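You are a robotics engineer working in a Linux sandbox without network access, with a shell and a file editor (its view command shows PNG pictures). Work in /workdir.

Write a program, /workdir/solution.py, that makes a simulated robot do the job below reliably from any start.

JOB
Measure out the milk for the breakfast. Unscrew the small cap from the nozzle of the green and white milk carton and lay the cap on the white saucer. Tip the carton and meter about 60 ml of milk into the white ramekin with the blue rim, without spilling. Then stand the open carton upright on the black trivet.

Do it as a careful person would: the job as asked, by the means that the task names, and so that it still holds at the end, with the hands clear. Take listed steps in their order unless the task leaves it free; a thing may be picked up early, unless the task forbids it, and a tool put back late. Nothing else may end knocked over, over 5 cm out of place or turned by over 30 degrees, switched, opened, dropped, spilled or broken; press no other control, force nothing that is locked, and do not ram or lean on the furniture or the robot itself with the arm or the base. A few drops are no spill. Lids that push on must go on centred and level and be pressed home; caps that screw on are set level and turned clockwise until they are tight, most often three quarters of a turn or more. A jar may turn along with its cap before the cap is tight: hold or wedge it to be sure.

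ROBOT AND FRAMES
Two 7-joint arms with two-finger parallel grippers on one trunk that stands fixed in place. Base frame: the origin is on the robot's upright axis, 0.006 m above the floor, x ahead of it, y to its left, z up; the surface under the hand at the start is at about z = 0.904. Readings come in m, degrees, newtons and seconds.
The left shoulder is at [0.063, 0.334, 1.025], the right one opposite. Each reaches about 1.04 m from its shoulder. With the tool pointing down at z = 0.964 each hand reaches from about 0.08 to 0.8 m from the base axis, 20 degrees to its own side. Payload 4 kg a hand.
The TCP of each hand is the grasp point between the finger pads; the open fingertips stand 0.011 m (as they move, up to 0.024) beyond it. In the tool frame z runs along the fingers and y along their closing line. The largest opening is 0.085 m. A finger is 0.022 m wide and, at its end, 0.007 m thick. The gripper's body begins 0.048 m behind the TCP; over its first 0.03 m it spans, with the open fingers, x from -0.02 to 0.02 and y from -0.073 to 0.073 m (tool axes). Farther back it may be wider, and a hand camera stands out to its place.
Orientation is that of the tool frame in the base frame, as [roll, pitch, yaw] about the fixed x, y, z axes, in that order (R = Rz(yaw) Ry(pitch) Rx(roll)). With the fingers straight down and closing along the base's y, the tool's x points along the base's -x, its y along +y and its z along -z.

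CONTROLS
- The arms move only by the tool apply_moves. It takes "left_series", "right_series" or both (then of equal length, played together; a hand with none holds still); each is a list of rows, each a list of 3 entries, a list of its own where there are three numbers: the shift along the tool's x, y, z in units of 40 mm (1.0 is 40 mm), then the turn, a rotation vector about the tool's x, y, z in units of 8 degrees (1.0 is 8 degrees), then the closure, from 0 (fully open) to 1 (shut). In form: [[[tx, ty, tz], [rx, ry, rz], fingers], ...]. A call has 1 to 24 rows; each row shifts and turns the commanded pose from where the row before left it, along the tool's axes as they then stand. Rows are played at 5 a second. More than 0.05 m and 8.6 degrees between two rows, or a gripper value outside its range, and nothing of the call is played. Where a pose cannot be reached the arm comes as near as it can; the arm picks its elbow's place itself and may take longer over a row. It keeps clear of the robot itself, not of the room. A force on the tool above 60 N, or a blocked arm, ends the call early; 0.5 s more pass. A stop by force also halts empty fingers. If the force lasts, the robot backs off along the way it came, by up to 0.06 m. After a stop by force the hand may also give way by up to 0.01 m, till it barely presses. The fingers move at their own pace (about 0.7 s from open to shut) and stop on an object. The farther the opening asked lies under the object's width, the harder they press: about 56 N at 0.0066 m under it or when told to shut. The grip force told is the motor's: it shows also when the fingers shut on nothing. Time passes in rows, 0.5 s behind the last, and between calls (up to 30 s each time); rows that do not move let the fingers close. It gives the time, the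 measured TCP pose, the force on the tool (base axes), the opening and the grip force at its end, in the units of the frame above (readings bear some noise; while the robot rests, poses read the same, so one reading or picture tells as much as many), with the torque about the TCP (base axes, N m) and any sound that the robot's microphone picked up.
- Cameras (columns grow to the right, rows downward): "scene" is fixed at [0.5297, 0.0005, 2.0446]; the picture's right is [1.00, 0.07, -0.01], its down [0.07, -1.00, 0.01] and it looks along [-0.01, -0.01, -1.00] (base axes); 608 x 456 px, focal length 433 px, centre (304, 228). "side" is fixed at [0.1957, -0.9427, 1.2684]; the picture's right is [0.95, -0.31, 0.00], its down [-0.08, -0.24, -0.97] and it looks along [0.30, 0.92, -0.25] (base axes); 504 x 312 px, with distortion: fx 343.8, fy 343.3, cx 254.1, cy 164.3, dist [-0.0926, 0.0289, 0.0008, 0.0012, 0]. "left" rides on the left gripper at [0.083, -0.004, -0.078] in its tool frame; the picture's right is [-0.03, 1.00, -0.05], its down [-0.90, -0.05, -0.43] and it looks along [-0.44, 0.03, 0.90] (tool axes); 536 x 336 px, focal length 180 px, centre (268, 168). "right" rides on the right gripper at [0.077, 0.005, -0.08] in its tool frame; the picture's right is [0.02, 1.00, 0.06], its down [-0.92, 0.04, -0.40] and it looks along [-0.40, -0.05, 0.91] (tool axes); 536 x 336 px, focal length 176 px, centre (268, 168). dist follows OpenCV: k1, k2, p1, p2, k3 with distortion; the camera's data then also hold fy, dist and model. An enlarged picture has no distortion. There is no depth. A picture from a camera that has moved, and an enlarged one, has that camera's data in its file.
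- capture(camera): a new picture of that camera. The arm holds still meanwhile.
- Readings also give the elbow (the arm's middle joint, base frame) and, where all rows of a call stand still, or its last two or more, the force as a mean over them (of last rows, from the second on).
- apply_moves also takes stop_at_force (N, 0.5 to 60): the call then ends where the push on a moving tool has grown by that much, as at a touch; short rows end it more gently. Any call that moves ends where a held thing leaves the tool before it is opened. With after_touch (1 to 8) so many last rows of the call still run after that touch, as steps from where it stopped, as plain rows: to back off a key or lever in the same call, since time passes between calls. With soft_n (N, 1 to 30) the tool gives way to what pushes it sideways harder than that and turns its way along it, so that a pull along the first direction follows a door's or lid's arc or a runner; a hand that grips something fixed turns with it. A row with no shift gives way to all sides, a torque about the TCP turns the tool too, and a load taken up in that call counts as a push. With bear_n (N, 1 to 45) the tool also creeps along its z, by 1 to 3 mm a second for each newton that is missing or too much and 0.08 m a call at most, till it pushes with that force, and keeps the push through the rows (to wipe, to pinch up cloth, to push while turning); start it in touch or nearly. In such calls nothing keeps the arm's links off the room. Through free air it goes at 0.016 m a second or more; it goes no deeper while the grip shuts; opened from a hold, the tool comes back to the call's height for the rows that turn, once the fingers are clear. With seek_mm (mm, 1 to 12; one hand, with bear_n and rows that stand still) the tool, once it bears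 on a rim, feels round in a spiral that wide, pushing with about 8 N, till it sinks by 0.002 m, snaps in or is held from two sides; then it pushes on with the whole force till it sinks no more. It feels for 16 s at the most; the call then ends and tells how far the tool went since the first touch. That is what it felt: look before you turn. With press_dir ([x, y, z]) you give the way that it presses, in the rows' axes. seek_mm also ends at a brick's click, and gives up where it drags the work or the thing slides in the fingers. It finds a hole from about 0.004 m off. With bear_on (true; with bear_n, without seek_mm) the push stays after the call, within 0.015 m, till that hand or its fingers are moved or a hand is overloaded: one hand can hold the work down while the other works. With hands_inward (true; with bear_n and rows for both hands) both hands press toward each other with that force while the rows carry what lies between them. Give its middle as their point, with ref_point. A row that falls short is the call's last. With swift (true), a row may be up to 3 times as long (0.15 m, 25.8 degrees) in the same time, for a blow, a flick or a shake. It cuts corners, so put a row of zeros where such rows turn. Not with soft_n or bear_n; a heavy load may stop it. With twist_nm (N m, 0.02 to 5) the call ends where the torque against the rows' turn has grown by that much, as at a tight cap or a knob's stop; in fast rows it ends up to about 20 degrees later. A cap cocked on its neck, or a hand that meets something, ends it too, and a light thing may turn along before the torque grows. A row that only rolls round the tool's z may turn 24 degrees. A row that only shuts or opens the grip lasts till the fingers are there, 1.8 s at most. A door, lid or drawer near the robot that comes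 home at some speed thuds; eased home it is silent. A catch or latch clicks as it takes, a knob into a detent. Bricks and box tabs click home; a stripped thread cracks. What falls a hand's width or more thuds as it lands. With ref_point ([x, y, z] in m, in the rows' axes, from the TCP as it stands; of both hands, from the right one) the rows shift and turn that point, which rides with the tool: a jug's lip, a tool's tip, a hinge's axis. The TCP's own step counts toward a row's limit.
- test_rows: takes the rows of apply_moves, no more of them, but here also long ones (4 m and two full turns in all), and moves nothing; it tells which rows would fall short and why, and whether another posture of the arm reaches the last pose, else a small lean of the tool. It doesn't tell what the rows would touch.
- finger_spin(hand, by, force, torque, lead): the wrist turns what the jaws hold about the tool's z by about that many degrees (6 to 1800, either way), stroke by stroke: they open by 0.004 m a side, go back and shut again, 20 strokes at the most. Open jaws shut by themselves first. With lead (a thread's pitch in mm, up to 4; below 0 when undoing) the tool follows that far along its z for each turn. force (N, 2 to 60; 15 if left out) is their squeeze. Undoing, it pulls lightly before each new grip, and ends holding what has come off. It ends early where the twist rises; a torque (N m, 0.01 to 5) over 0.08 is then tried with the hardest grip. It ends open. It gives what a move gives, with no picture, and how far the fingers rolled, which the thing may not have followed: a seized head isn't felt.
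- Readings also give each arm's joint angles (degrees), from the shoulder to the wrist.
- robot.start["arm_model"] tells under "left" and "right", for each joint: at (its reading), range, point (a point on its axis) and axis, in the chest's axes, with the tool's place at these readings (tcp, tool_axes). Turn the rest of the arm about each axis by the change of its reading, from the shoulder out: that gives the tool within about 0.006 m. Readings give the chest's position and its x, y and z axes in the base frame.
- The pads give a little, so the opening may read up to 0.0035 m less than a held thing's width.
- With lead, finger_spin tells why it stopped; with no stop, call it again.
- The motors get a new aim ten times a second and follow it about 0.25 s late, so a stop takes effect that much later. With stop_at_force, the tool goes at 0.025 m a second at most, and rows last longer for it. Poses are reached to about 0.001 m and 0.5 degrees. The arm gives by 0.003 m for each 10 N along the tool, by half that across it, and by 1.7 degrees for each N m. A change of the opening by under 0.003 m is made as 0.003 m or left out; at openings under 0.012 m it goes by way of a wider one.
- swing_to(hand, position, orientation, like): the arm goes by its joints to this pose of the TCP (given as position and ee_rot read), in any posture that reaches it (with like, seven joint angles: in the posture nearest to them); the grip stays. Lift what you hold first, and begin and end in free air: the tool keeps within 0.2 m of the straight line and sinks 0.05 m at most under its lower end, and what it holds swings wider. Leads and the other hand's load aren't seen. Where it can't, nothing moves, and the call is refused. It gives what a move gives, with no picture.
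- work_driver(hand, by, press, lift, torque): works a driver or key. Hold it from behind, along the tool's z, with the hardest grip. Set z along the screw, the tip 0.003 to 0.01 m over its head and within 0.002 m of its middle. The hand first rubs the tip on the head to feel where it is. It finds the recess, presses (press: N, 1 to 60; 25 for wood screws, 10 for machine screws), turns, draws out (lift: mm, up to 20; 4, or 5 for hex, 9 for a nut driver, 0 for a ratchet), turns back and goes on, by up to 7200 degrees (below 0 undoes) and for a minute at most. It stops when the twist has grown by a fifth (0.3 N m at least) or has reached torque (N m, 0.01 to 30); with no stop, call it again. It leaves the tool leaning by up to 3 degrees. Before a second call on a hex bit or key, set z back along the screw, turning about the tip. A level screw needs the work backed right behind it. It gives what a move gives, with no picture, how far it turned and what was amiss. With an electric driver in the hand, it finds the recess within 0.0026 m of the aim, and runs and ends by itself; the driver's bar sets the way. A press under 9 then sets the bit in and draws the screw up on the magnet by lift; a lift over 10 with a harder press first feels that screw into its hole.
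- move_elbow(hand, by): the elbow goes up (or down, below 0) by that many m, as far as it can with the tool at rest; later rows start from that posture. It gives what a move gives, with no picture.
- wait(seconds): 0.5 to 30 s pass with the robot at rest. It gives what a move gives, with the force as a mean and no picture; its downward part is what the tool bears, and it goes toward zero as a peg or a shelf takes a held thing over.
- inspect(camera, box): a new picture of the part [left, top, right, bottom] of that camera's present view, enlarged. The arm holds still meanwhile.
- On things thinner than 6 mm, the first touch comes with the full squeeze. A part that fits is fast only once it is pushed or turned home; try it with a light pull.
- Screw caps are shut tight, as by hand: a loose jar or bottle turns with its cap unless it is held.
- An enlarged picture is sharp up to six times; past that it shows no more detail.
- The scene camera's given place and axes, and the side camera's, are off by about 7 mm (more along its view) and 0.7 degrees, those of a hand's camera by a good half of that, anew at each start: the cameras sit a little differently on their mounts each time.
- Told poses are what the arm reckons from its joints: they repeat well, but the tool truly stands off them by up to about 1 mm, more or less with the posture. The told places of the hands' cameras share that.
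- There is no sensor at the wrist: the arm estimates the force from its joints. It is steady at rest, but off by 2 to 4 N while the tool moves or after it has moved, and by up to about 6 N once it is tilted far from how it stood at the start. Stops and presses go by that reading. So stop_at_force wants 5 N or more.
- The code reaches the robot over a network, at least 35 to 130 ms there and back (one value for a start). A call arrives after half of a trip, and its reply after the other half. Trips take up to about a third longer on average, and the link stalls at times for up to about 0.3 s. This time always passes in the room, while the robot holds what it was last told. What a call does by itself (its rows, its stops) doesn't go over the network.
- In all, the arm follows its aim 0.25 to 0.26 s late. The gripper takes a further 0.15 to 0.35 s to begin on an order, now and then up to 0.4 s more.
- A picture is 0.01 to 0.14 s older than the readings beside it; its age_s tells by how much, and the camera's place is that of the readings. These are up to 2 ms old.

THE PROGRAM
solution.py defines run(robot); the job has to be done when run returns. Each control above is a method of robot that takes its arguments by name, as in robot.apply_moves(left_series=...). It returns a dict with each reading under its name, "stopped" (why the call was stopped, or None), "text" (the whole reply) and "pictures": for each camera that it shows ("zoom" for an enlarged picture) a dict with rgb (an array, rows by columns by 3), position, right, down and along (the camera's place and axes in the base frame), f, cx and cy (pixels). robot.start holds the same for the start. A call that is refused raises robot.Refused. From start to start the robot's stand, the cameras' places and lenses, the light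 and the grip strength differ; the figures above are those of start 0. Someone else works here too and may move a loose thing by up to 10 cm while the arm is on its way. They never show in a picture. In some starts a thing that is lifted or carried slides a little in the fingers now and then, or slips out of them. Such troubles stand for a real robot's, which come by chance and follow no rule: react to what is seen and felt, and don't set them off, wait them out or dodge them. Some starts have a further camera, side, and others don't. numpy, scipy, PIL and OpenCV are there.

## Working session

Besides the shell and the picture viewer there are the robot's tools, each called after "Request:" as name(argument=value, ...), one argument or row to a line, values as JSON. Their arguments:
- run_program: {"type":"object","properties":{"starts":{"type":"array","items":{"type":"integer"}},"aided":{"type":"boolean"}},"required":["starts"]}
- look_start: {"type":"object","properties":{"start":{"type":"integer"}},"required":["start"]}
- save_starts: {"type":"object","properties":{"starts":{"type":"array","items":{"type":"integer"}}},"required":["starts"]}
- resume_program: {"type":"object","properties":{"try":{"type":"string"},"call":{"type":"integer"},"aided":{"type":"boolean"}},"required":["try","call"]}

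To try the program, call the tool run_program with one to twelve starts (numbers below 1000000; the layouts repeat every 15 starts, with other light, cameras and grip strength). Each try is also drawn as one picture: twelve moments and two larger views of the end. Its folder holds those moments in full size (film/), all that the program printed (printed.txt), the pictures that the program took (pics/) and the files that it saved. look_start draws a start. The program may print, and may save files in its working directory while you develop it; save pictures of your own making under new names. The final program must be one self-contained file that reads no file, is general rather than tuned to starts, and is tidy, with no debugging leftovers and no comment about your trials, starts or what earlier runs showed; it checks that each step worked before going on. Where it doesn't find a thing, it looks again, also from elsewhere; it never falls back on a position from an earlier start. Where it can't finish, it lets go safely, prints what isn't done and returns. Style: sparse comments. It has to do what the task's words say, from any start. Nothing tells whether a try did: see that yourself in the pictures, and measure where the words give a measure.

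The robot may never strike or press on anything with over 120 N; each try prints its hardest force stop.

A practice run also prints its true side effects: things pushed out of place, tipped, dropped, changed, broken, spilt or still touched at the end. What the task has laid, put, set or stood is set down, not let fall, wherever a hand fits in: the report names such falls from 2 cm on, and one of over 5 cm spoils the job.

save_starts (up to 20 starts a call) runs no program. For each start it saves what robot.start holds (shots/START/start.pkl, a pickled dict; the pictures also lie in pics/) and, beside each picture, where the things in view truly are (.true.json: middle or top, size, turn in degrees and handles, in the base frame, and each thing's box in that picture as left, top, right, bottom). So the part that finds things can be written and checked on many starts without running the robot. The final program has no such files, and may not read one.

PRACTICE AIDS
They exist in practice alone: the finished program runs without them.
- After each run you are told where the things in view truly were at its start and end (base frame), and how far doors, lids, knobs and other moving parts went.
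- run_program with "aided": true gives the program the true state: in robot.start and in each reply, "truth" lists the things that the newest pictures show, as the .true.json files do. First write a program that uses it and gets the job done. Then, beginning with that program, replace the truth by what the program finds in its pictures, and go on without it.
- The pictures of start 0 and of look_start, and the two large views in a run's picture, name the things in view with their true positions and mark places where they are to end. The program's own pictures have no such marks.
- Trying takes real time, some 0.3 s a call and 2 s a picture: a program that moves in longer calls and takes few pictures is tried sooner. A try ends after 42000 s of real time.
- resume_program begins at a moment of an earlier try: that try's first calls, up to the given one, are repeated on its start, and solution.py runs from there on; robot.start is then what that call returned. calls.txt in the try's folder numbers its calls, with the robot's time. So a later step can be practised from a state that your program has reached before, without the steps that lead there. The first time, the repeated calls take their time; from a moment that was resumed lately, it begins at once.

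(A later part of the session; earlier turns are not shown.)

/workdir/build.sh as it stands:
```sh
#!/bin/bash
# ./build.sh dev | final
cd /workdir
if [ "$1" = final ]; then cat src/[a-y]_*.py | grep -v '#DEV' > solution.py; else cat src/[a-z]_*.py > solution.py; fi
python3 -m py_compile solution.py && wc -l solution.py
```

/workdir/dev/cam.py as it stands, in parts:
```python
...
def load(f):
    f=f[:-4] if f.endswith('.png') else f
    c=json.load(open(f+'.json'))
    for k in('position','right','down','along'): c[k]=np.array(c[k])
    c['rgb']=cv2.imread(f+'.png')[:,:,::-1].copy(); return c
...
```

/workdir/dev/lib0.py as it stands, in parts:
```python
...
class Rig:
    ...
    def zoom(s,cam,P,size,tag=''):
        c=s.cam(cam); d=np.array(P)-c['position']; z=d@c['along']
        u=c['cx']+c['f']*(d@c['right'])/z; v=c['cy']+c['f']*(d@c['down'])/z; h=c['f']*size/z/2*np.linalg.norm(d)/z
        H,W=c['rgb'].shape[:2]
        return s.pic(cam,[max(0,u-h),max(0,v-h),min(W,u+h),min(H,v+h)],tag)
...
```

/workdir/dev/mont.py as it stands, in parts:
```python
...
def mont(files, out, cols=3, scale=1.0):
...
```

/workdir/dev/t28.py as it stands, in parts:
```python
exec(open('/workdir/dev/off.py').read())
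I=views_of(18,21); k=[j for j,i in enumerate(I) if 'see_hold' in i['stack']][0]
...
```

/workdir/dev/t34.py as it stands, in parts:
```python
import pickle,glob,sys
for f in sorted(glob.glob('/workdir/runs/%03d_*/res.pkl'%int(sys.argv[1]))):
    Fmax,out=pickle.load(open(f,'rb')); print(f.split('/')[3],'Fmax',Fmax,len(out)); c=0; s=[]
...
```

Request:
run_program(
  starts=[101,278912,723457,23],
  aided=true,
)

```text
start 101: the program ran to its end; ended at 322 s after 279 calls; force stops 0; side effects: none; picture: runs/038_start101/film.png
truly, at the start (base frame, m): shelf stable milk carton middle [0.548, -0.192, 1.004], turned 1.0 degrees; blue-rimmed ramekin middle [0.637, 0.192, 0.941], turned 34.0 degrees; trivet middle [0.464, -0.368, 0.919], turned -13.0 degrees; lid middle [0.548, -0.192, 1.096], turned 1.0 degrees; breakfast bowl middle [0.383, -0.022, 0.943], turned 1.0 degrees; quarter-cup measure middle [0.504, 0.054, 0.921], turned 146.0 degrees; sifter lid middle [0.332, 0.151, 0.959], turned -25.0 degrees; small plastic cup middle [0.564, 0.106, 0.928], turned -20.0 degrees; half-cup measure middle [0.497, 0.177, 0.926], turned -142.0 degrees; cinnamon shaker middle [0.332, 0.151, 0.933], turned -25.0 degrees; spoon middle [0.428, -0.168, 0.918], turned 43.0 degrees; glass measuring jug middle [0.367, 0.303, 0.957], turned -21.0 degrees; eggshell middle [0.526, 0.287, 0.923], turned 23.0 degrees; eggshell middle [0.498, 0.329, 0.931], turned 0.0 degrees; saucer middle [0.736, -0.084, 0.92], turned 16.0 degrees
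truly, at the end (base frame, m): shelf stable milk carton middle [0.464, -0.368, 1.022], turned -50.0 degrees; blue-rimmed ramekin middle [0.637, 0.192, 0.941], turned 34.0 degrees; trivet middle [0.464, -0.368, 0.919], turned -13.0 degrees; spoon middle [0.428, -0.168, 0.918], turned 43.0 degrees; kitchen scale tare button middle [0.33, -0.792, 0.929], slid to -0.0 (shut 0.0, open 0.002); breakfast bowl middle [0.383, -0.022, 0.943], turned 1.0 degrees; kitchen scale middle [0.432, -0.796, 0.919], turned -124.0 degrees; quarter-cup measure middle [0.504, 0.054, 0.921], turned 146.0 degrees
truly, parts that move: kitchen scale tare button slides from 0 (shut) to 2 (open) mm: -0 at the start, -0 to -0 on the way, -0 at the end
Done, with about 60 ml of milk in the ramekin.
real 1437 s, 171 pictures

start 278912: the program ran to its end; ended at 296 s after 266 calls; force stops 0; side effects: none; picture: runs/038_start278912/film.png
truly, at the start (base frame, m): shelf stable milk carton middle [0.528, -0.227, 1.004], turned -5.0 degrees; blue-rimmed ramekin middle [0.658, 0.186, 0.941], turned 10.0 degrees; trivet middle [0.469, -0.4, 0.919], turned 5.0 degrees; lid middle [0.528, -0.227, 1.096], turned -5.0 degrees; quarter-cup measure middle [0.51, 0.022, 0.922], turned 140.0 degrees; breakfast bowl middle [0.381, -0.041, 0.944], turned -5.0 degrees; sifter lid middle [0.342, 0.127, 0.96], turned 29.0 degrees; small plastic cup middle [0.566, 0.067, 0.928], turned -17.0 degrees; half-cup measure middle [0.515, 0.145, 0.926], turned -148.0 degrees; cinnamon shaker middle [0.342, 0.127, 0.933], turned 29.0 degrees; spoon middle [0.385, -0.174, 0.918], turned 23.0 degrees; eggshell middle [0.498, 0.236, 0.923], turned -35.0 degrees; eggshell middle [0.532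, 0.297, 0.931], turned -6.0 degrees; saucer middle [0.736, -0.157, 0.92], turned 0.0 degrees; glass measuring jug middle [0.355, 0.363, 0.957], turned 61.0 degrees
truly, at the end (base frame, m): shelf stable milk carton middle [0.474, -0.404, 1.022], turned -50.0 degrees; blue-rimmed ramekin middle [0.658, 0.186, 0.941], turned 10.0 degrees; trivet middle [0.469, -0.4, 0.919], turned 5.0 degrees; spoon middle [0.385, -0.174, 0.918], turned 23.0 degrees; breakfast bowl middle [0.381, -0.041, 0.944], turned -5.0 degrees; kitchen scale middle [0.341, -0.87, 0.919], turned -78.0 degrees; quarter-cup measure middle [0.51, 0.022, 0.922], turned 140.0 degrees; apple middle [0.624, -0.649, 0.941], turned 42.0 degrees; lid middle [0.737, -0.157, 0.922], turned 155.0 degrees; saucer middle [0.736, -0.157, 0.92], turned 0.0 degrees
truly, parts that move: kitchen scale tare button slides from 0 (shut) to 2 (open) mm: -0 at the start, -0 to -0 on the way, -0 at the end
Done, with about 59 ml of milk in the ramekin.
real 1295 s, 158 pictures

start 723457: the program ran to its end; ended at 296 s after 247 calls; force stops 0; side effects: none; picture: runs/038_start723457/film.png
truly, at the start (base frame, m): shelf stable milk carton middle [0.531, -0.093, 0.998], turned 7.0 degrees; blue-rimmed ramekin middle [0.581, 0.294, 0.935], turned 21.0 degrees; trivet middle [0.69, 0.028, 0.913], turned -11.0 degrees; lid middle [0.531, -0.093, 1.09], turned 7.0 degrees; sifter lid middle [0.291, 0.272, 0.953], turned 12.0 degrees; spoon middle [0.375, -0.087, 0.912], turned 31.0 degrees; breakfast bowl middle [0.35, 0.06, 0.937], turned 7.0 degrees; cinnamon shaker middle [0.291, 0.272, 0.927], turned 12.0 degrees; quarter-cup measure middle [0.464, 0.147, 0.915], turned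 151.0 degrees; saucer middle [0.48, -0.281, 0.914], turned 26.0 degrees; half-cup measure middle [0.445, 0.269, 0.92], turned -137.0 degrees; eggshell middle [0.386, 0.362, 0.917], turned 5.0 degrees; small plastic cup middle [0.534, 0.205, 0.922], turned -4.0 degrees; eggshell middle [0.432, 0.421, 0.925], turned 6.0 degrees; glass measuring jug middle [0.313, 0.494, 0.951], turned 39.0 degrees; canister lid middle [0.531, 0.522, 1.038], turned 44.0 degrees
truly, at the end (base frame, m): shelf stable milk carton middle [0.689, 0.031, 1.015], turned -35.0 degrees; blue-rimmed ramekin middle [0.581, 0.294, 0.935], turned 21.0 degrees; trivet middle [0.69, 0.028, 0.913], turned -11.0 degrees; quarter-cup measure middle [0.464, 0.147, 0.915], turned 151.0 degrees; small plastic cup middle [0.534, 0.205, 0.922], turned -4.0 degrees; half-cup measure middle [0.445, 0.269, 0.92], turned -137.0 degrees; breakfast bowl middle [0.35, 0.06, 0.937], turned 7.0 degrees; kitchen scale middle [0.457, -0.693, 0.913], turned -34.0 degrees; spoon middle [0.375, -0.087, 0.912], turned 31.0 degrees; kitchen scale tare button middle [0.454, -0.795, 0.923], slid to -0.0 (shut 0.0, open 0.002); sifter lid middle [0.291, 0.272, 0.953], turned 12.0 degrees; eggshell middle [0.386, 0.362, 0.917], turned 5.0 degrees; cinnamon shaker middle [0.291, 0.272, 0.927], turned 12.0 degrees; eggshell middle [0.432, 0.421, 0.925], turned 6.0 degrees
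truly, parts that move: kitchen scale tare button slides from 0 (shut) to 2 (open) mm: -0 at the start, -0 to -0 on the way, -0 at the end
Done, with about 59 ml of milk in the ramekin.
real 1592 s, 144 pictures

start 23: the program ran to its end; ended at 310 s after 260 calls; force stops 0; side effects: none; picture: runs/038_start23/film.png
truly, at the start (base frame, m): shelf stable milk carton middle [0.551, -0.199, 1.005], turned 1.0 degrees; blue-rimmed ramekin middle [0.649, 0.179, 0.942], turned 10.0 degrees; trivet middle [0.492, -0.362, 0.92], turned -17.0 degrees; sifter lid middle [0.375, 0.128, 0.961], turned -17.0 degrees; cinnamon shaker middle [0.375, 0.128, 0.934], turned -17.0 degrees; breakfast bowl middle [0.387, -0.028, 0.945], turned 1.0 degrees; quarter-cup measure middle [0.509, 0.047, 0.923], turned 145.0 degrees; lid middle [0.551, -0.199, 1.097], turned 1.0 degrees; half-cup measure middle [0.502, 0.171, 0.927], turned -142.0 degrees; small plastic cup middle [0.568, 0.088, 0.929], turned -17.0 degrees; eggshell middle [0.446, 0.271, 0.924], turned 24.0 degrees; spoon middle [0.426, -0.139, 0.919], turned 22.0 degrees; eggshell middle [0.49, 0.331, 0.932], turned -29.0 degrees; glass measuring jug middle [0.389, 0.393, 0.958], turned -36.0 degrees; canister lid middle [0.562, 0.423, 1.046], turned -41.0 degrees
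truly, at the end (base frame, m): shelf stable milk carton middle [0.494, -0.362, 1.023], turned -50.0 degrees; blue-rimmed ramekin middle [0.649, 0.179, 0.942], turned 10.0 degrees; trivet middle [0.492, -0.362, 0.92], turned -17.0 degrees; spoon middle [0.426, -0.139, 0.919], turned 22.0 degrees; breakfast bowl middle [0.387, -0.028, 0.945], turned 1.0 degrees; quarter-cup measure middle [0.509, 0.047, 0.923], turned 145.0 degrees; kitchen scale middle [0.417, -0.866, 0.92], turned -111.0 degrees; lid middle [0.735, -0.1, 0.923], turned 161.0 degrees; saucer middle [0.735, -0.102, 0.921], turned 17.0 degrees; bag of trail mix middle [0.808, -0.371, 1.006], turned 19.0 degrees
truly, parts that move: cane syrup bottle flip lid turns from 0 (shut) to 150 (open) degrees: -0 at the start, -0 to -0 on the way, -0 at the end; kitchen scale tare button slides from 0 (shut) to 2 (open) mm: -0 at the start, -0 to -0 on the way, -0 at the end
Done, with about 59 ml of milk in the ramekin.
real 1478 s, 155 pictures
```

```bash
cd /workdir && for d in runs/038_*; do echo $d $(grep -h "^bite" $d/log.txt | tr '\n' ';'); grep -h -E "^FAKE|^watch|TRUTH moved (blue|sauc|triv)|SLIPPED" $d/log.txt | grep -A2 FAKE | sed 's/\[[^]]*\] q/q/' | cut -c1-70 | tr '\n' '|'; echo; done
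```

```text
runs/038_start101 bite 0.06 0.058 21.5;
FAKE [ 0.0095 -0.0592  0.      0.    ]|watch 54.8 q 0.08 seen 0.83 off [  7.  -57.2]|FAKE [0.0155 0.0126 0.     0.    ]|watch 55.0 q 0.03 seen 0.85 off [14.  15.1]|FAKE [-0.0103  0.0039  0.      0.    ]|watch 54.7 q 0.10 seen 0.77 off [-6.8 -0.8]|watch 54.8 q 0.57 seen 0.80 off [ 1.2 -0.1]|
runs/038_start23 bite 0.06 0.0588 24.5;
FAKE [0.0403 0.0445 0.     0.    ]|watch 55.0 q 0.06 seen 0.84 off [41.2 43.8]|FAKE [-0.0195  0.0042  0.      0.    ]|watch 55.2 q 0.03 seen 0.81 off [-16.1  -0.7]|FAKE [ 0.0034 -0.0105  0.      0.    ]|watch 54.9 q 0.11 seen 0.85 off [ 2.4 -8.1]|watch 55.0 q 0.66 seen 0.83 off [0.2 0.5]|
runs/038_start278912 bite 0.06 0.0584 15.5;
FAKE [-0.0059 -0.0597  0.      0.    ]|watch 54.9 q 0.05 seen 0.81 off [ -8.4 -59.7]|FAKE [0.0182 0.0083 0.     0.    ]|watch 55.1 q 0.07 seen 0.81 off [16.6  6.8]|FAKE [-0.0089  0.0064  0.      0.    ]|watch 54.8 q 0.06 seen 0.83 off [-6.9  6.7]|watch 54.9 q 0.63 seen 0.84 off [-0.2  0.7]|
runs/038_start723457 bite 0.06 0.0584 17.5;
FAKE [-0.0161  0.0578  0.      0.    ]|watch 54.5 q 0.06 seen 0.99 off [-19.   58.8]|FAKE [-0.014  -0.0143  0.      0.    ]|watch 55.0 q -0.03 seen 1.00 off [-11.4 -11.8]|FAKE [ 0.0107 -0.0027  0.      0.    ]|watch 54.9 q 0.01 seen 0.97 off [ 7.3 -0.3]|watch 55.2 q 0.54 seen 0.99 off [-0.  -0.1]|
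```

```bash
cd /workdir && cp -r src dev/src_v39 && ./build.sh final && awk 'length>120' solution.py; grep -n "log(\|debug\|DEV\|truth" solution.py; python3 -m pyflakes solution.py 2>/dev/null; grep -n "#" solution.py | grep -v -- "----"
```

```text
1268 solution.py
136:                tint = np.log(green / np.sqrt(red * blue))
139:                image = np.log(blue / red)
141:                image = np.log(red + green + blue)
135:            elif name == "tint":  # any green at all, also under glare
414:    film = 4.2  # ml that cover the floor
472:FIRST_DROPS, PUDDLE = 2.5, 9.0  # ml, too little to show a level
486:    rate = 0.28  # ml a second at a head of 1 mm
564:        above = np.maximum(level - np.arange(6, 18), 0)  # the meniscus shows a second line under its true edge
763:        self.grip = np.array([0.017, 0.0, min(0.063, camera_height - 0.02)])  # the flange from the level hand's TCP
1035:        if not self.holds_cap():  # it may lie loose on the nozzle
1062:        for force in (5, 9):  # a stop high up may be no more than a jump of the force estimate
1203:            except Moved:  # clear the view
1221:            else:  # moved, or only hidden by the carton: clear the view
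```

Request:
run_program(
  starts=[112,113,114,115,116,117,118,119,120,121,122,123],
)

```text
start 112: the program ran to its end; ended at 199 s after 160 calls; force stops 0; side effects: none; picture: runs/039_start112/film.png
truly, at the start (base frame, m): shelf stable milk carton middle [0.531, -0.093, 0.998], turned 7.0 degrees; blue-rimmed ramekin middle [0.581, 0.294, 0.935], turned 21.0 degrees; trivet middle [0.69, 0.028, 0.913], turned -11.0 degrees; lid middle [0.531, -0.093, 1.09], turned 7.0 degrees; sifter lid middle [0.291, 0.273, 0.953], turned 12.0 degrees; breakfast bowl middle [0.35, 0.061, 0.937], turned 7.0 degrees; cinnamon shaker middle [0.291, 0.273, 0.927], turned 12.0 degrees; quarter-cup measure middle [0.464, 0.148, 0.915], turned 151.0 degrees; half-cup measure middle [0.445, 0.27, 0.92], turned -137.0 degrees; spoon middle [0.375, -0.086, 0.912], turned 31.0 degrees; small plastic cup middle [0.533, 0.205, 0.922], turned -4.0 degrees; eggshell middle [0.386, 0.363, 0.917], turned 5.0 degrees; saucer middle [0.48, -0.281, 0.914], turned 26.0 degrees; eggshell middle [0.431, 0.421, 0.925], turned 6.0 degrees; glass measuring jug middle [0.313, 0.494, 0.951], turned 40.0 degrees; canister lid middle [0.531, 0.522, 1.038], turned 44.0 degrees
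truly, at the end (base frame, m): shelf stable milk carton middle [0.697, 0.029, 1.015], turned -34.0 degrees; blue-rimmed ramekin middle [0.581, 0.294, 0.935], turned 21.0 degrees; trivet middle [0.69, 0.028, 0.913], turned -11.0 degrees; quarter-cup measure middle [0.464, 0.148, 0.915], turned 151.0 degrees; small plastic cup middle [0.533, 0.205, 0.922], turned -4.0 degrees; half-cup measure middle [0.445, 0.27, 0.92], turned -137.0 degrees; kitchen scale middle [0.457, -0.693, 0.913], turned -34.0 degrees; breakfast bowl middle [0.35, 0.061, 0.937], turned 7.0 degrees; spoon middle [0.375, -0.086, 0.912], turned 31.0 degrees; kitchen scale tare button middle [0.454, -0.795, 0.923], slid to -0.0 (shut 0.0, open 0.002); sifter lid middle [0.291, 0.273, 0.953], turned 12.0 degrees; eggshell middle [0.386, 0.363, 0.917], turned 5.0 degrees; cinnamon shaker middle [0.291, 0.273, 0.927], turned 12.0 degrees
truly, parts that move: kitchen scale tare button slides from 0 (shut) to 2 (open) mm: -0 at the start, -0 to -0 on the way, -0 at the end
Done, with about 59 ml of milk in the ramekin.

start 113: the program ran to its end; ended at 230 s after 178 calls; force stops 0; side effects: none; picture: runs/039_start113/film.png
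truly, at the start (base frame, m): shelf stable milk carton middle [0.551, -0.199, 1.005], turned 1.0 degrees; blue-rimmed ramekin middle [0.649, 0.179, 0.942], turned 10.0 degrees; trivet middle [0.492, -0.363, 0.92], turned -17.0 degrees; sifter lid middle [0.375, 0.128, 0.961], turned -17.0 degrees; lid middle [0.551, -0.199, 1.097], turned 1.0 degrees; breakfast bowl middle [0.387, -0.028, 0.945], turned 1.0 degrees; cinnamon shaker middle [0.375, 0.128, 0.934], turned -17.0 degrees; quarter-cup measure middle [0.509, 0.047, 0.923], turned 145.0 degrees; spoon middle [0.426, -0.139, 0.919], turned 22.0 degrees; half-cup measure middle [0.502, 0.17, 0.927], turned -142.0 degrees; small plastic cup middle [0.568, 0.088, 0.929], turned -17.0 degrees; eggshell middle [0.446, 0.271, 0.924], turned 24.0 degrees; eggshell middle [0.49, 0.331, 0.932], turned -29.0 degrees; glass measuring jug middle [0.389, 0.392, 0.958], turned -36.0 degrees; canister lid middle [0.562, 0.423, 1.046], turned -41.0 degrees
truly, at the end (base frame, m): shelf stable milk carton middle [0.492, -0.361, 1.023], turned -50.0 degrees; blue-rimmed ramekin middle [0.649, 0.179, 0.942], turned 10.0 degrees; trivet middle [0.492, -0.363, 0.92], turned -17.0 degrees; spoon middle [0.426, -0.139, 0.919], turned 22.0 degrees; breakfast bowl middle [0.387, -0.028, 0.945], turned 1.0 degrees; quarter-cup measure middle [0.509, 0.047, 0.923], turned 145.0 degrees; kitchen scale middle [0.417, -0.866, 0.92], turned -111.0 degrees; lid middle [0.735, -0.103, 0.923], turned 160.0 degrees; saucer middle [0.735, -0.101, 0.921], turned 17.0 degrees; pantry cupboard drawer middle [0.533, -0.109, 0.779], slid to 0.0 (shut 0.0, open 0.445); bag of trail mix middle [0.808, -0.371, 1.006], turned 19.0 degrees
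truly, parts that move: pantry cupboard drawer slides from 0 (shut) to 445 (open) mm: 0 at the start, 0 to 0 on the way, 0 at the end; cane syrup bottle flip lid turns from 0 (shut) to 150 (open) degrees: -0 at the start, -0 to -0 on the way, -0 at the end; kitchen scale tare button slides from 0 (shut) to 2 (open) mm: -0 at the start, -0 to -0 on the way, -0 at the end
Done, with about 60 ml of milk in the ramekin.

start 114: the program ran to its end; ended at 222 s after 196 calls; force stops 0; side effects: none; picture: runs/039_start114/film.png
truly, at the start (base frame, m): shelf stable milk carton middle [0.579, -0.14, 1.001], turned 2.0 degrees; blue-rimmed ramekin middle [0.657, 0.276, 0.938], turned 6.0 degrees; trivet middle [0.762, -0.014, 0.917], turned -8.0 degrees; sifter lid middle [0.389, 0.275, 0.957], turned -26.0 degrees; breakfast bowl middle [0.411, 0.027, 0.941], turned 2.0 degrees; cinnamon shaker middle [0.389, 0.275, 0.93], turned -26.0 degrees; kitchen scale tare button middle [0.366, -0.752, 0.926], slid to -0.0 (shut 0.0, open 0.002); quarter-cup measure middle [0.531, 0.105, 0.919], turned 147.0 degrees; half-cup measure middle [0.521, 0.228, 0.923], turned -141.0 degrees; lid middle [0.579, -0.14, 1.093], turned 2.0 degrees; small plastic cup middle [0.583, 0.152, 0.925], turned -15.0 degrees; kitchen scale middle [0.466, -0.731, 0.916], turned -111.0 degrees; eggshell middle [0.482, 0.329, 0.92], turned -1.0 degrees; glass measuring jug middle [0.375, 0.429, 0.954], turned -15.0 degrees; spoon middle [0.431, -0.142, 0.915], turned -35.0 degrees; eggshell middle [0.52, 0.38, 0.928], turned 1.0 degrees
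truly, at the end (base frame, m): shelf stable milk carton middle [0.765, -0.014, 1.02], turned -35.0 degrees; blue-rimmed ramekin middle [0.657, 0.276, 0.938], turned 6.0 degrees; trivet middle [0.762, -0.014, 0.917], turned -8.0 degrees; quarter-cup measure middle [0.531, 0.105, 0.919], turned 147.0 degrees; small plastic cup middle [0.583, 0.152, 0.925], turned -15.0 degrees; kitchen scale tare button middle [0.366, -0.752, 0.926], slid to -0.0 (shut 0.0, open 0.002); half-cup measure middle [0.521, 0.228, 0.923], turned -141.0 degrees; kitchen scale middle [0.466, -0.731, 0.916], turned -111.0 degrees; breakfast bowl middle [0.411, 0.027, 0.941], turned 2.0 degrees; dish soap pump middle [1.014, -0.06, 1.066], slid to -0.0 (shut 0.0, open 0.013); cane syrup bottle flip lid middle [0.964, -0.209, 1.074], turned to -0.0 degrees (shut 0.0, open 150.0); spoon middle [0.431, -0.142, 0.915], turned -35.0 degrees; dish soap middle [1.007, -0.067, 0.976], turned -136.0 degrees; sifter lid middle [0.389, 0.275, 0.957], turned -26.0 degrees; eggshell middle [0.482, 0.329, 0.92], turned -1.0 degrees; cane syrup bottle middle [0.964, -0.209, 0.988], turned 34.0 degrees
truly, parts that move: kitchen scale tare button slides from 0 (shut) to 2 (open) mm: -0 at the start, -0 to -0 on the way, -0 at the end; cane syrup bottle flip lid turns from 0 (shut) to 150 (open) degrees: -0 at the start, -0 to -0 on the way, -0 at the end; dish soap pump slides from 0 (shut) to 13 (open) mm: -0 at the start, -0 to -0 on the way, -0 at the end
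Done, with about 60 ml of milk in the ramekin.

start 115: the program ran to its end; ended at 208 s after 181 calls; force stops 0; side effects: none; picture: runs/039_start115/film.png
truly, at the start (base frame, m): shelf stable milk carton middle [0.535, -0.288, 0.996], turned -7.0 degrees; blue-rimmed ramekin middle [0.665, 0.064, 0.933], turned 12.0 degrees; trivet middle [0.431, -0.456, 0.911], turned -6.0 degrees; sifter lid middle [0.367, 0.078, 0.952], turned 33.0 degrees; lid middle [0.535, -0.288, 1.088], turned -7.0 degrees; breakfast bowl middle [0.396, -0.095, 0.936], turned -7.0 degrees; cinnamon shaker middle [0.367, 0.078, 0.926], turned 33.0 degrees; quarter-cup measure middle [0.527, -0.038, 0.914], turned 137.0 degrees; spoon middle [0.427, -0.229, 0.91], turned 26.0 degrees; half-cup measure middle [0.538, 0.085, 0.919], turned -150.0 degrees; small plastic cup middle [0.598, 0.0, 0.921], turned 28.0 degrees; eggshell middle [0.495, 0.16, 0.916], turned -49.0 degrees; dish soap pump middle [0.69, -0.359, 1.061], slid to -0.0 (shut 0.0, open 0.013); eggshell middle [0.561, 0.236, 0.923], turned -8.0 degrees; dish soap middle [0.697, -0.366, 0.971], turned -46.0 degrees; glass measuring jug middle [0.441, 0.332, 0.95], turned 3.0 degrees
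truly, at the end (base frame, m): shelf stable milk carton middle [0.432, -0.455, 1.013], turned -49.0 degrees; blue-rimmed ramekin middle [0.665, 0.064, 0.933], turned 12.0 degrees; trivet middle [0.431, -0.456, 0.911], turned -6.0 degrees; spoon middle [0.427, -0.229, 0.91], turned 26.0 degrees; dish soap pump middle [0.69, -0.359, 1.061], slid to -0.0 (shut 0.0, open 0.013); breakfast bowl middle [0.396, -0.095, 0.936], turned -7.0 degrees; kitchen scale middle [0.323, -0.834, 0.911], turned -56.0 degrees; dish soap middle [0.697, -0.366, 0.971], turned -46.0 degrees; apple middle [0.584, -0.725, 0.937], turned 26.0 degrees; kitchen scale tare button middle [0.282, -0.927, 0.921], slid to -0.0 (shut 0.0, open 0.002); quarter-cup measure middle [0.527, -0.038, 0.914], turned 137.0 degrees
truly, parts that move: dish soap pump slides from 0 (shut) to 13 (open) mm: -0 at the start, -0 to -0 on the way, -0 at the end; cane syrup bottle flip lid turns from 0 (shut) to 150 (open) degrees: -0 at the start, -0 to -0 on the way, -0 at the end; kitchen scale tare button slides from 0 (shut) to 2 (open) mm: -0 at the start, -0 to -0 on the way, -0 at the end
Done, with about 60 ml of milk in the ramekin.

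start 116: the program ran to its end; ended at 206 s after 175 calls; force stops 0; side effects: none; picture: runs/039_start116/film.png
truly, at the start (base frame, m): shelf stable milk carton middle [0.548, -0.192, 1.004], turned 1.0 degrees; blue-rimmed ramekin middle [0.637, 0.192, 0.941], turned 34.0 degrees; trivet middle [0.464, -0.368, 0.919], turned -13.0 degrees; lid middle [0.548, -0.192, 1.096], turned 1.0 degrees; breakfast bowl middle [0.383, -0.022, 0.943], turned 1.0 degrees; quarter-cup measure middle [0.504, 0.054, 0.921], turned 146.0 degrees; sifter lid middle [0.332, 0.151, 0.959], turned -25.0 degrees; small plastic cup middle [0.564, 0.106, 0.928], turned -19.0 degrees; half-cup measure middle [0.497, 0.177, 0.926], turned -142.0 degrees; cinnamon shaker middle [0.332, 0.151, 0.933], turned -25.0 degrees; spoon middle [0.428, -0.168, 0.918], turned 43.0 degrees; glass measuring jug middle [0.367, 0.303, 0.957], turned -21.0 degrees; eggshell middle [0.526, 0.287, 0.923], turned 23.0 degrees; eggshell middle [0.498, 0.329, 0.931], turned 0.0 degrees; saucer middle [0.736, -0.084, 0.92], turned 16.0 degrees
truly, at the end (base frame, m): shelf stable milk carton middle [0.465, -0.366, 1.022], turned -50.0 degrees; blue-rimmed ramekin middle [0.637, 0.192, 0.941], turned 34.0 degrees; trivet middle [0.464, -0.368, 0.919], turned -13.0 degrees; spoon middle [0.428, -0.168, 0.918], turned 43.0 degrees; kitchen scale tare button middle [0.331, -0.792, 0.929], slid to -0.0 (shut 0.0, open 0.002); breakfast bowl middle [0.383, -0.022, 0.943], turned 1.0 degrees; kitchen scale middle [0.433, -0.796, 0.919], turned -124.0 degrees; quarter-cup measure middle [0.504, 0.054, 0.921], turned 146.0 degrees
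truly, parts that move: kitchen scale tare button slides from 0 (shut) to 2 (open) mm: -0 at the start, -0 to -0 on the way, -0 at the end
Done, with about 62 ml of milk in the ramekin.

start 117: the program ran to its end; ended at 236 s after 171 calls; force stops 0; side effects: none; picture: runs/039_start117/film.png
truly, at the start (base frame, m): shelf stable milk carton middle [0.577, -0.145, 1.002], turned 1.0 degrees; blue-rimmed ramekin middle [0.666, 0.24, 0.939], turned 37.0 degrees; trivet middle [0.502, -0.317, 0.916], turned 15.0 degrees; lid middle [0.577, -0.145, 1.094], turned 1.0 degrees; breakfast bowl middle [0.411, 0.026, 0.941], turned 1.0 degrees; sifter lid middle [0.388, 0.184, 0.957], turned 0.0 degrees; cinnamon shaker middle [0.388, 0.184, 0.931], turned 0.0 degrees; spoon middle [0.449, -0.122, 0.916], turned 47.0 degrees; quarter-cup measure middle [0.533, 0.101, 0.919], turned 145.0 degrees; small plastic cup middle [0.586, 0.146, 0.926], turned -24.0 degrees; half-cup measure middle [0.525, 0.225, 0.924], turned -142.0 degrees; eggshell middle [0.473, 0.325, 0.921], turned 10.0 degrees
truly, at the end (base frame, m): shelf stable milk carton middle [0.504, -0.316, 1.018], turned -49.0 degrees; blue-rimmed ramekin middle [0.666, 0.24, 0.939], turned 37.0 degrees; trivet middle [0.502, -0.317, 0.916], turned 15.0 degrees; spoon middle [0.449, -0.122, 0.916], turned 47.0 degrees; breakfast bowl middle [0.411, 0.026, 0.941], turned 1.0 degrees; kitchen scale middle [0.444, -0.756, 0.917], turned -91.0 degrees; quarter-cup measure middle [0.533, 0.101, 0.919], turned 145.0 degrees
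truly, parts that move: dish soap pump slides from 0 (shut) to 13 (open) mm: -0 at the start, -0 to -0 on the way, -0 at the end; kitchen scale tare button slides from 0 (shut) to 2 (open) mm: -0 at the start, -0 to -0 on the way, -0 at the end
Done, with about 62 ml of milk in the ramekin.

start 118: the program ran to its end; ended at 218 s after 172 calls; force stops 0; side effects: none; picture: runs/039_start118/film.png
truly, at the start (base frame, m): shelf stable milk carton middle [0.553, -0.284, 1.011], turned -6.0 degrees; blue-rimmed ramekin middle [0.698, 0.108, 0.948], turned 30.0 degrees; trivet middle [0.776, -0.18, 0.926], turned 11.0 degrees; lid middle [0.553, -0.284, 1.103], turned -6.0 degrees; sifter lid middle [0.378, 0.112, 0.967], turned 13.0 degrees; cinnamon shaker middle [0.378, 0.112, 0.94], turned 13.0 degrees; half-cup measure middle [0.551, 0.089, 0.933], turned -150.0 degrees; breakfast bowl middle [0.411, -0.094, 0.95], turned -6.0 degrees; spoon middle [0.416, -0.253, 0.925], turned 29.0 degrees; quarter-cup measure middle [0.542, -0.034, 0.928], turned 138.0 degrees; glass measuring jug middle [0.41, 0.238, 0.964], turned 24.0 degrees; eggshell middle [0.538, 0.18, 0.93], turned 15.0 degrees; small plastic cup middle [0.646, -0.017, 0.935], turned 34.0 degrees; saucer middle [0.496, -0.448, 0.927], turned -8.0 degrees; eggshell middle [0.572, 0.239, 0.938], turned -7.0 degrees
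truly, at the end (base frame, m): shelf stable milk carton middle [0.776, -0.18, 1.028], turned -44.0 degrees; blue-rimmed ramekin middle [0.698, 0.108, 0.948], turned 30.0 degrees; trivet middle [0.776, -0.18, 0.926], turned 11.0 degrees; small plastic cup middle [0.646, -0.017, 0.935], turned 34.0 degrees; quarter-cup measure middle [0.542, -0.034, 0.928], turned 138.0 degrees; half-cup measure middle [0.551, 0.089, 0.933], turned -150.0 degrees; breakfast bowl middle [0.411, -0.094, 0.95], turned -6.0 degrees; dish soap pump middle [0.893, -0.412, 1.075], slid to -0.0 (shut 0.0, open 0.013); lid middle [0.497, -0.449, 0.929], turned 139.0 degrees; spoon middle [0.416, -0.253, 0.925], turned 29.0 degrees; saucer middle [0.496, -0.448, 0.927], turned -8.0 degrees; kitchen scale middle [0.333, -0.881, 0.926], turned -74.0 degrees; eggshell middle [0.538, 0.18, 0.93], turned 15.0 degrees; dish soap middle [0.884, -0.416, 0.985], turned -158.0 degrees; sifter lid middle [0.378, 0.112, 0.967], turned 13.0 degrees; eggshell middle [0.572, 0.239, 0.938], turned -7.0 degrees
truly, parts that move: dish soap pump slides from 0 (shut) to 13 (open) mm: -0 at the start, -0 to -0 on the way, -0 at the end
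Done, with about 60 ml of milk in the ramekin.

start 119: the program ran to its end; ended at 209 s after 176 calls; force stops 0; side effects: none; picture: runs/039_start119/film.png
truly, at the start (base frame, m): shelf stable milk carton middle [0.545, -0.292, 0.997], turned -6.0 degrees; blue-rimmed ramekin middle [0.679, 0.06, 0.934], turned 22.0 degrees; trivet middle [0.76, -0.228, 0.912], turned 8.0 degrees; sifter lid middle [0.372, 0.032, 0.953], turned -8.0 degrees; lid middle [0.545, -0.292, 1.089], turned -6.0 degrees; breakfast bowl middle [0.405, -0.101, 0.936], turned -6.0 degrees; cinnamon shaker middle [0.372, 0.032, 0.926], turned -8.0 degrees; quarter-cup measure middle [0.535, -0.042, 0.914], turned 138.0 degrees; small plastic cup middle [0.589, -0.003, 0.921], turned 0.0 degrees; half-cup measure middle [0.545, 0.081, 0.919], turned -150.0 degrees; eggshell middle [0.503, 0.189, 0.916], turned 15.0 degrees; spoon middle [0.431, -0.27, 0.911], turned 57.0 degrees; eggshell middle [0.567, 0.231, 0.923], turned -8.0 degrees; glass measuring jug middle [0.464, 0.291, 0.95], turned 3.0 degrees; saucer middle [0.44, -0.466, 0.913], turned -19.0 degrees
truly, at the end (base frame, m): shelf stable milk carton middle [0.761, -0.228, 1.015], turned -47.0 degrees; blue-rimmed ramekin middle [0.679, 0.06, 0.934], turned 22.0 degrees; trivet middle [0.76, -0.228, 0.912], turned 8.0 degrees; cane syrup bottle flip lid middle [0.488, -0.731, 1.073], turned to -0.0 degrees (shut 0.0, open 150.0); quarter-cup measure middle [0.535, -0.042, 0.914], turned 138.0 degrees; small plastic cup middle [0.589, -0.003, 0.921], turned 0.0 degrees; cane syrup bottle middle [0.488, -0.73, 0.986], turned -52.0 degrees; lid middle [0.439, -0.467, 0.915], turned -41.0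 degrees; half-cup measure middle [0.545, 0.081, 0.919], turned -150.0 degrees; saucer middle [0.44, -0.466, 0.913], turned -19.0 degrees; spoon middle [0.431, -0.27, 0.911], turned 57.0 degrees; breakfast bowl middle [0.405, -0.101, 0.936], turned -6.0 degrees; sifter lid middle [0.372, 0.032, 0.953], turned -8.0 degrees; bag of trail mix middle [0.805, -0.497, 0.998], turned 143.0 degrees; cinnamon shaker middle [0.372, 0.032, 0.926], turned -8.0 degrees; kitchen scale middle [0.338, -0.932, 0.912], turned -146.0 degrees
truly, parts that move: cane syrup bottle flip lid turns from 0 (shut) to 150 (open) degrees: -0 at the start, -0 to -0 on the way, -0 at the end
Done, with about 60 ml of milk in the ramekin.

start 120: the program ran to its end; ended at 244 s after 174 calls; force stops 0; side effects: none; picture: runs/039_start120/film.png
truly, at the start (base frame, m): shelf stable milk carton middle [0.583, -0.146, 0.998], turned 4.0 degrees; blue-rimmed ramekin middle [0.658, 0.253, 0.935], turned 33.0 degrees; trivet middle [0.517, -0.341, 0.912], turned -15.0 degrees; lid middle [0.583, -0.146, 1.09], turned 4.0 degrees; breakfast bowl middle [0.41, 0.016, 0.937], turned 4.0 degrees; sifter lid middle [0.394, 0.217, 0.953], turned 18.0 degrees; cinnamon shaker middle [0.394, 0.217, 0.927], turned 18.0 degrees; quarter-cup measure middle [0.527, 0.098, 0.915], turned 148.0 degrees; spoon middle [0.432, -0.107, 0.912], turned 25.0 degrees; half-cup measure middle [0.514, 0.221, 0.92], turned -139.0 degrees; small plastic cup middle [0.607, 0.154, 0.922], turned 43.0 degrees; eggshell middle [0.468, 0.294, 0.917], turned 7.0 degrees; glass measuring jug middle [0.349, 0.41, 0.951], turned 18.0 degrees; eggshell middle [0.526, 0.368, 0.926], turned -31.0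 degrees
truly, at the end (base frame, m): shelf stable milk carton middle [0.515, -0.345, 1.014], turned -50.0 degrees; blue-rimmed ramekin middle [0.658, 0.253, 0.935], turned 33.0 degrees; trivet middle [0.517, -0.341, 0.912], turned -15.0 degrees; spoon middle [0.432, -0.107, 0.912], turned 25.0 degrees; breakfast bowl middle [0.41, 0.016, 0.937], turned 4.0 degrees; kitchen scale middle [0.519, -0.775, 0.913], turned -84.0 degrees; bag of trail mix middle [0.775, -0.417, 0.999], turned 33.0 degrees; quarter-cup measure middle [0.527, 0.098, 0.915], turned 148.0 degrees
truly, parts that move: kitchen scale tare button slides from 0 (shut) to 2 (open) mm: -0 at the start, -0 to -0 on the way, -0 at the end
Done, with about 58 ml of milk in the ramekin.

start 121: the program ran to its end; ended at 203 s after 166 calls; force stops 0; side effects: none; picture: runs/039_start121/film.png
truly, at the start (base frame, m): shelf stable milk carton middle [0.509, -0.207, 0.999], turned -5.0 degrees; blue-rimmed ramekin middle [0.631, 0.162, 0.936], turned 3.0 degrees; trivet middle [0.717, -0.096, 0.913], turned -23.0 degrees; lid middle [0.509, -0.207, 1.091], turned -5.0 degrees; sifter lid middle [0.372, 0.162, 0.955], turned 49.0 degrees; cinnamon shaker middle [0.372, 0.162, 0.928], turned 49.0 degrees; breakfast bowl middle [0.364, -0.02, 0.939], turned -5.0 degrees; half-cup measure middle [0.499, 0.166, 0.921], turned -148.0 degrees; glass measuring jug middle [0.36, 0.318, 0.952], turned 38.0 degrees; spoon middle [0.389, -0.182, 0.913], turned 52.0 degrees; small plastic cup middle [0.531, 0.084, 0.923], turned -5.0 degrees; quarter-cup measure middle [0.493, 0.042, 0.917], turned 139.0 degrees; eggshell middle [0.533, 0.277, 0.918], turned 39.0 degrees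; saucer middle [0.429, -0.361, 0.915], turned -3.0 degrees; eggshell middle [0.517, 0.317, 0.926], turned -6.0 degrees
truly, at the end (base frame, m): shelf stable milk carton middle [0.717, -0.099, 1.016], turned -41.0 degrees; blue-rimmed ramekin middle [0.631, 0.162, 0.936], turned 3.0 degrees; trivet middle [0.717, -0.096, 0.913], turned -23.0 degrees; quarter-cup measure middle [0.493, 0.042, 0.917], turned 139.0 degrees; small plastic cup middle [0.531, 0.084, 0.923], turned -5.0 degrees; half-cup measure middle [0.499, 0.166, 0.921], turned -148.0 degrees; breakfast bowl middle [0.364, -0.02, 0.939], turned -5.0 degrees; spoon middle [0.389, -0.182, 0.913], turned 52.0 degrees; sifter lid middle [0.372, 0.162, 0.955], turned 49.0 degrees; kitchen scale middle [0.326, -0.849, 0.914], turned -71.0 degrees; lid middle [0.428, -0.363, 0.917], turned -40.0 degrees; cinnamon shaker middle [0.372, 0.162, 0.928], turned 49.0 degrees; eggshell middle [0.533, 0.277, 0.918], turned 39.0 degrees; saucer middle [0.429, -0.361, 0.915], turned -3.0 degrees; apple middle [0.602, -0.654, 0.937], turned 69.0 degrees; eggshell middle [0.517, 0.317, 0.926], turned -6.0 degrees
Done, with about 60 ml of milk in the ramekin.

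start 122: the program ran to its end; ended at 240 s after 179 calls; force stops 0; side effects: none; picture: runs/039_start122/film.png
truly, at the start (base frame, m): shelf stable milk carton middle [0.528, -0.227, 1.004], turned -5.0 degrees; blue-rimmed ramekin middle [0.658, 0.186, 0.941], turned 10.0 degrees; trivet middle [0.469, -0.4, 0.919], turned 5.0 degrees; lid middle [0.528, -0.227, 1.096], turned -5.0 degrees; sifter lid middle [0.342, 0.127, 0.96], turned 29.0 degrees; breakfast bowl middle [0.381, -0.041, 0.944], turned -5.0 degrees; cinnamon shaker middle [0.342, 0.127, 0.933], turned 29.0 degrees; spoon middle [0.385, -0.174, 0.918], turned 23.0 degrees; quarter-cup measure middle [0.51, 0.022, 0.922], turned 140.0 degrees; half-cup measure middle [0.515, 0.145, 0.926], turned -148.0 degrees; small plastic cup middle [0.566, 0.067, 0.928], turned -17.0 degrees; eggshell middle [0.498, 0.236, 0.923], turned -35.0 degrees; glass measuring jug middle [0.355, 0.363, 0.957], turned 61.0 degrees; eggshell middle [0.532, 0.297, 0.931], turned -6.0 degrees
truly, at the end (base frame, m): shelf stable milk carton middle [0.471, -0.404, 1.022], turned -50.0 degrees; blue-rimmed ramekin middle [0.658, 0.186, 0.941], turned 10.0 degrees; trivet middle [0.469, -0.4, 0.919], turned 5.0 degrees; spoon middle [0.385, -0.174, 0.918], turned 23.0 degrees; breakfast bowl middle [0.381, -0.041, 0.944], turned -5.0 degrees; kitchen scale middle [0.341, -0.87, 0.919], turned -78.0 degrees; apple middle [0.624, -0.649, 0.941], turned 42.0 degrees; quarter-cup measure middle [0.51, 0.022, 0.922], turned 140.0 degrees
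truly, parts that move: kitchen scale tare button slides from 0 (shut) to 2 (open) mm: -0 at the start, -0 to -0 on the way, -0 at the end
Done, with about 58 ml of milk in the ramekin.

start 123: the program ran to its end; ended at 220 s after 162 calls; force stops 0; side effects: none; picture: runs/039_start123/film.png
truly, at the start (base frame, m): shelf stable milk carton middle [0.535, -0.157, 1.009], turned 0.0 degrees; blue-rimmed ramekin middle [0.621, 0.264, 0.946], turned 7.0 degrees; trivet middle [0.732, -0.022, 0.925], turned 8.0 degrees; lid middle [0.535, -0.157, 1.101], turned 0.0 degrees; sifter lid middle [0.33, 0.146, 0.965], turned -45.0 degrees; cinnamon shaker middle [0.33, 0.146, 0.938], turned -45.0 degrees; breakfast bowl middle [0.375, 0.018, 0.949], turned 0.0 degrees; spoon middle [0.419, -0.094, 0.923], turned 18.0 degrees; half-cup measure middle [0.494, 0.214, 0.931], turned -144.0 degrees; quarter-cup measure middle [0.498, 0.09, 0.926], turned 144.0 degrees; eggshell middle [0.468, 0.316, 0.928], turned 2.0 degrees; saucer middle [0.481, -0.311, 0.925], turned 14.0 degrees; small plastic cup middle [0.573, 0.155, 0.933], turned 38.0 degrees; dish soap pump middle [0.527, 0.434, 1.073], slid to -0.0 (shut 0.0, open 0.013); eggshell middle [0.499, 0.366, 0.937], turned -2.0 degrees; glass measuring jug middle [0.356, 0.452, 0.962], turned -15.0 degrees
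truly, at the end (base frame, m): shelf stable milk carton middle [0.735, -0.023, 1.028], turned -36.0 degrees; blue-rimmed ramekin middle [0.621, 0.264, 0.946], turned 7.0 degrees; trivet middle [0.732, -0.022, 0.925], turned 8.0 degrees; small plastic cup middle [0.573, 0.155, 0.933], turned 38.0 degrees; quarter-cup measure middle [0.498, 0.09, 0.926], turned 144.0 degrees; half-cup measure middle [0.494, 0.214, 0.931], turned -144.0 degrees; spoon middle [0.419, -0.094, 0.923], turned 18.0 degrees; breakfast bowl middle [0.375, 0.018, 0.949], turned 0.0 degrees; kitchen scale middle [0.413, -0.797, 0.924], turned -75.0 degrees; sifter lid middle [0.33, 0.146, 0.965], turned -45.0 degrees; eggshell middle [0.468, 0.316, 0.928], turned 2.0 degrees; cinnamon shaker middle [0.33, 0.146, 0.938], turned -45.0 degrees; dish soap pump middle [0.527, 0.434, 1.073], slid to -0.0 (shut 0.0, open 0.013); eggshell middle [0.499, 0.366, 0.937], turned -2.0 degrees
truly, parts that move: dish soap pump slides from 0 (shut) to 13 (open) mm: -0 at the start, -0 to -0 on the way, -0 at the end
Done, with about 59 ml of milk in the ramekin.
```

```bash
cd /workdir && cp solution.py dev/solution_v39.py && sed -n '55,78p' runs/039_start112/calls.txt | cut -c1-130; ls runs/039_start112/pics | sed -n '60,80p' | tr '\n' ' '; ls runs/039_start112/film; cat runs/039_start112/pics/$(ls runs/039_start112/pics | grep json | tail -1) | head -c 700; cat dev/mont.py
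```

```text
55 91.3 s apply_moves
56 91.4 s inspect
57 93.2 s apply_moves
58 97.1 s apply_moves
59 98.1 s apply_moves
60 99.7 s apply_moves
61 101.6 s apply_moves
62 101.7 s inspect
63 101.8 s inspect
64 103.8 s apply_moves
65 107.3 s apply_moves
66 107.4 s inspect
67 107.5 s inspect
68 109.7 s apply_moves
69 109.8 s inspect
70 111.9 s apply_moves
71 112.0 s inspect
72 114.1 s apply_moves
73 114.1 s inspect
74 116.2 s apply_moves
75 116.3 s inspect
76 118.4 s apply_moves
77 118.4 s inspect
78 121.9 s apply_moves
035_zoom.png 037_zoom.json 037_zoom.png 045_zoom.json 045_zoom.png 047_zoom.json 047_zoom.png 050_zoom.json 050_zoom.png 051_zoom.json 051_zoom.png 058_zoom.json 058_zoom.png 059_zoom.json 059_zoom.png 066_zoom.json 066_zoom.png 073_zoom.json 073_zoom.png 074_zoom.json 074_zoom.png 00_0s.png
01_25s.png
02_30s.png
03_40s.png
04_52s.png
05_81s.png
06_97s.png
07_116s.png
08_129s.png
09_154s.png
10_173s.png
11_199s.png
{"position": [0.5432, 0.1282, 1.2718], "right": [-0.564, -0.8218, -0.0811], "down": [-0.4169, 0.368, -0.8312], "along": [0.7129, -0.4349, -0.5501], "f": 698.2, "cx": 226.5, "cy": 19.8, "age_s": 0.022}import sys, cv2, numpy as np
def mont(files, out, cols=3, scale=1.0):
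    ims=[cv2.imread(f) if isinstance(f,str) else f for f in files]
    ims=[cv2.resize(i,None,fx=scale,fy=scale,interpolation=cv2.INTER_AREA if scale<1 else cv2.INTER_CUBIC) for i in ims]
    h=max(i.shape[0] for i in ims); w=max(i.shape[1] for i in ims)
    rows=(len(ims)+cols-1)//cols
    M=np.zeros((rows*h,cols*w,3),np.uint8)
    for k,i in enumerate(ims):
        M[k//cols*h:k//cols*h+i.shape[0],k%cols*w:k%cols*w+i.shape[1]]=i
        if isinstance(files[k],str): cv2.putText(M,files[k][-32:],(k%cols*w+3,k//cols*h+12),0,0.4,(0,255,255),1)
    cv2.imwrite(out,M)
if __name__=='__main__':
    mont(sys.argv[4:],sys.argv[1],int(sys.argv[2]),float(sys.argv[3]))
```

View /workdir/runs/039_start115/film.png

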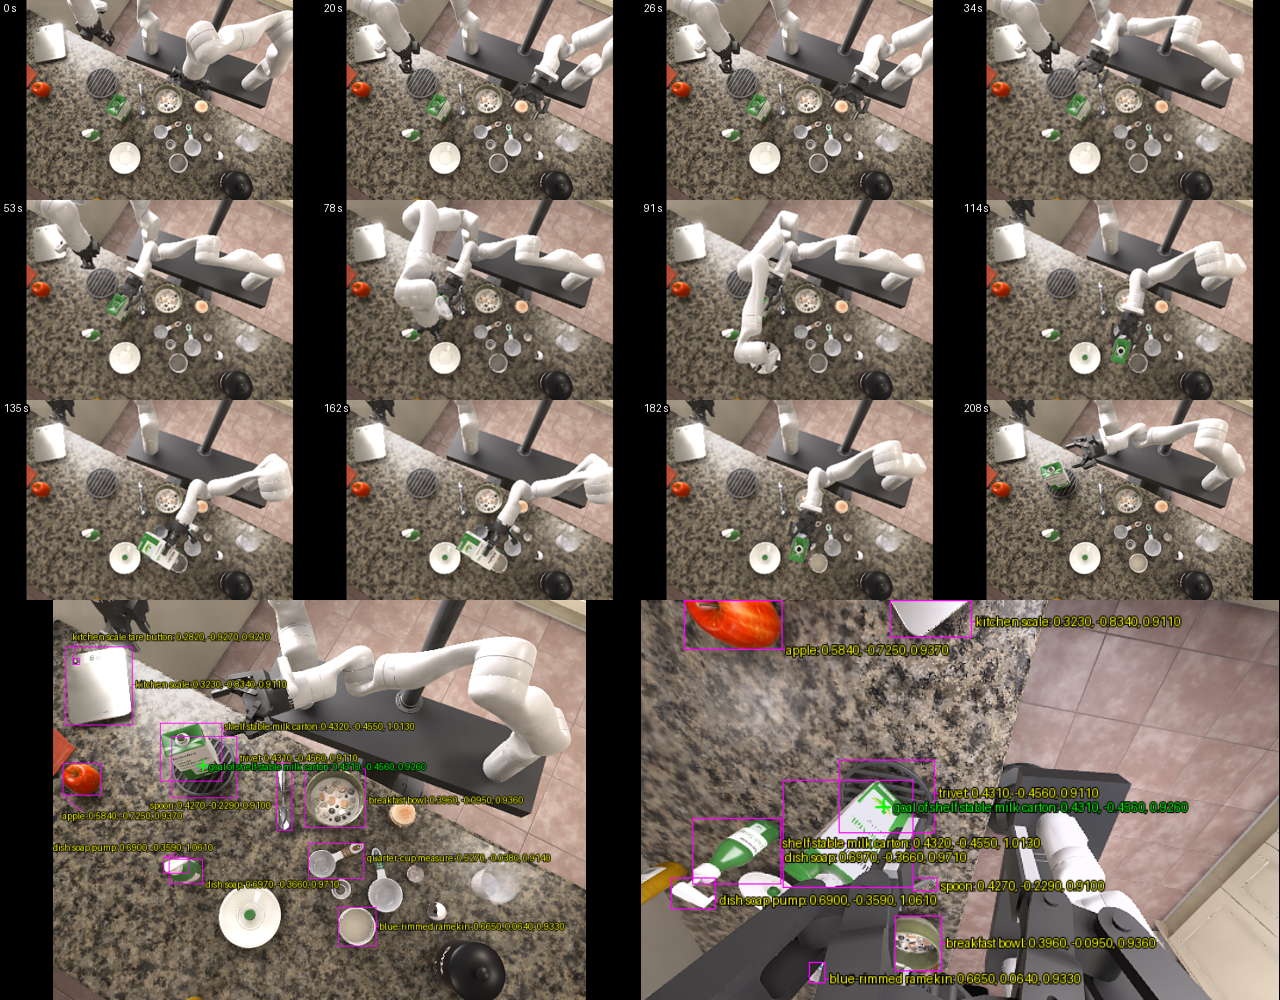

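```bash
cd /workdir && cat > dev/t40.py <<'EOF'
import sys,glob,json,cv2,numpy as np
sys.path.insert(0,'/workdir/dev'); from mont import mont
ends=[];g=[]
for d in sorted(glob.glob('/workdir/runs/%03d_*'%int(sys.argv[1]))):
    n=d.split('start')[1]
    im=cv2.imread(sorted(glob.glob(d+'/film/*.png'))[-1]); im=cv2.resize(im,(400,300),interpolation=cv2.INTER_AREA); cv2.putText(im,n,(3,16),0,.6,(0,255,255),2); ends.append(im)
    best=None
    for f in sorted(glob.glob(d+'/pics/*zoom.json')):
        j=json.load(open(f))
        if abs(j['right'][2])>0.8: best=f
    if best:
        im=cv2.imread(best[:-4]+'png'); im=cv2.rotate(im,cv2.ROTATE_90_COUNTERCLOCKWISE); s=300/max(im.shape[:2]); im=cv2.resize(im,None,fx=s,fy=s,interpolation=cv2.INTER_AREA); cv2.putText(im,n+' '+best.split('/')[-1][:3],(3,16),0,.5,(0,255,255),1); g.append(im)
mont(ends,'/workdir/dev/ends.png',4); mont(g,'/workdir/dev/g.png',4)
EOF
python3 dev/t40.py 39
```

```text
(no output)
```

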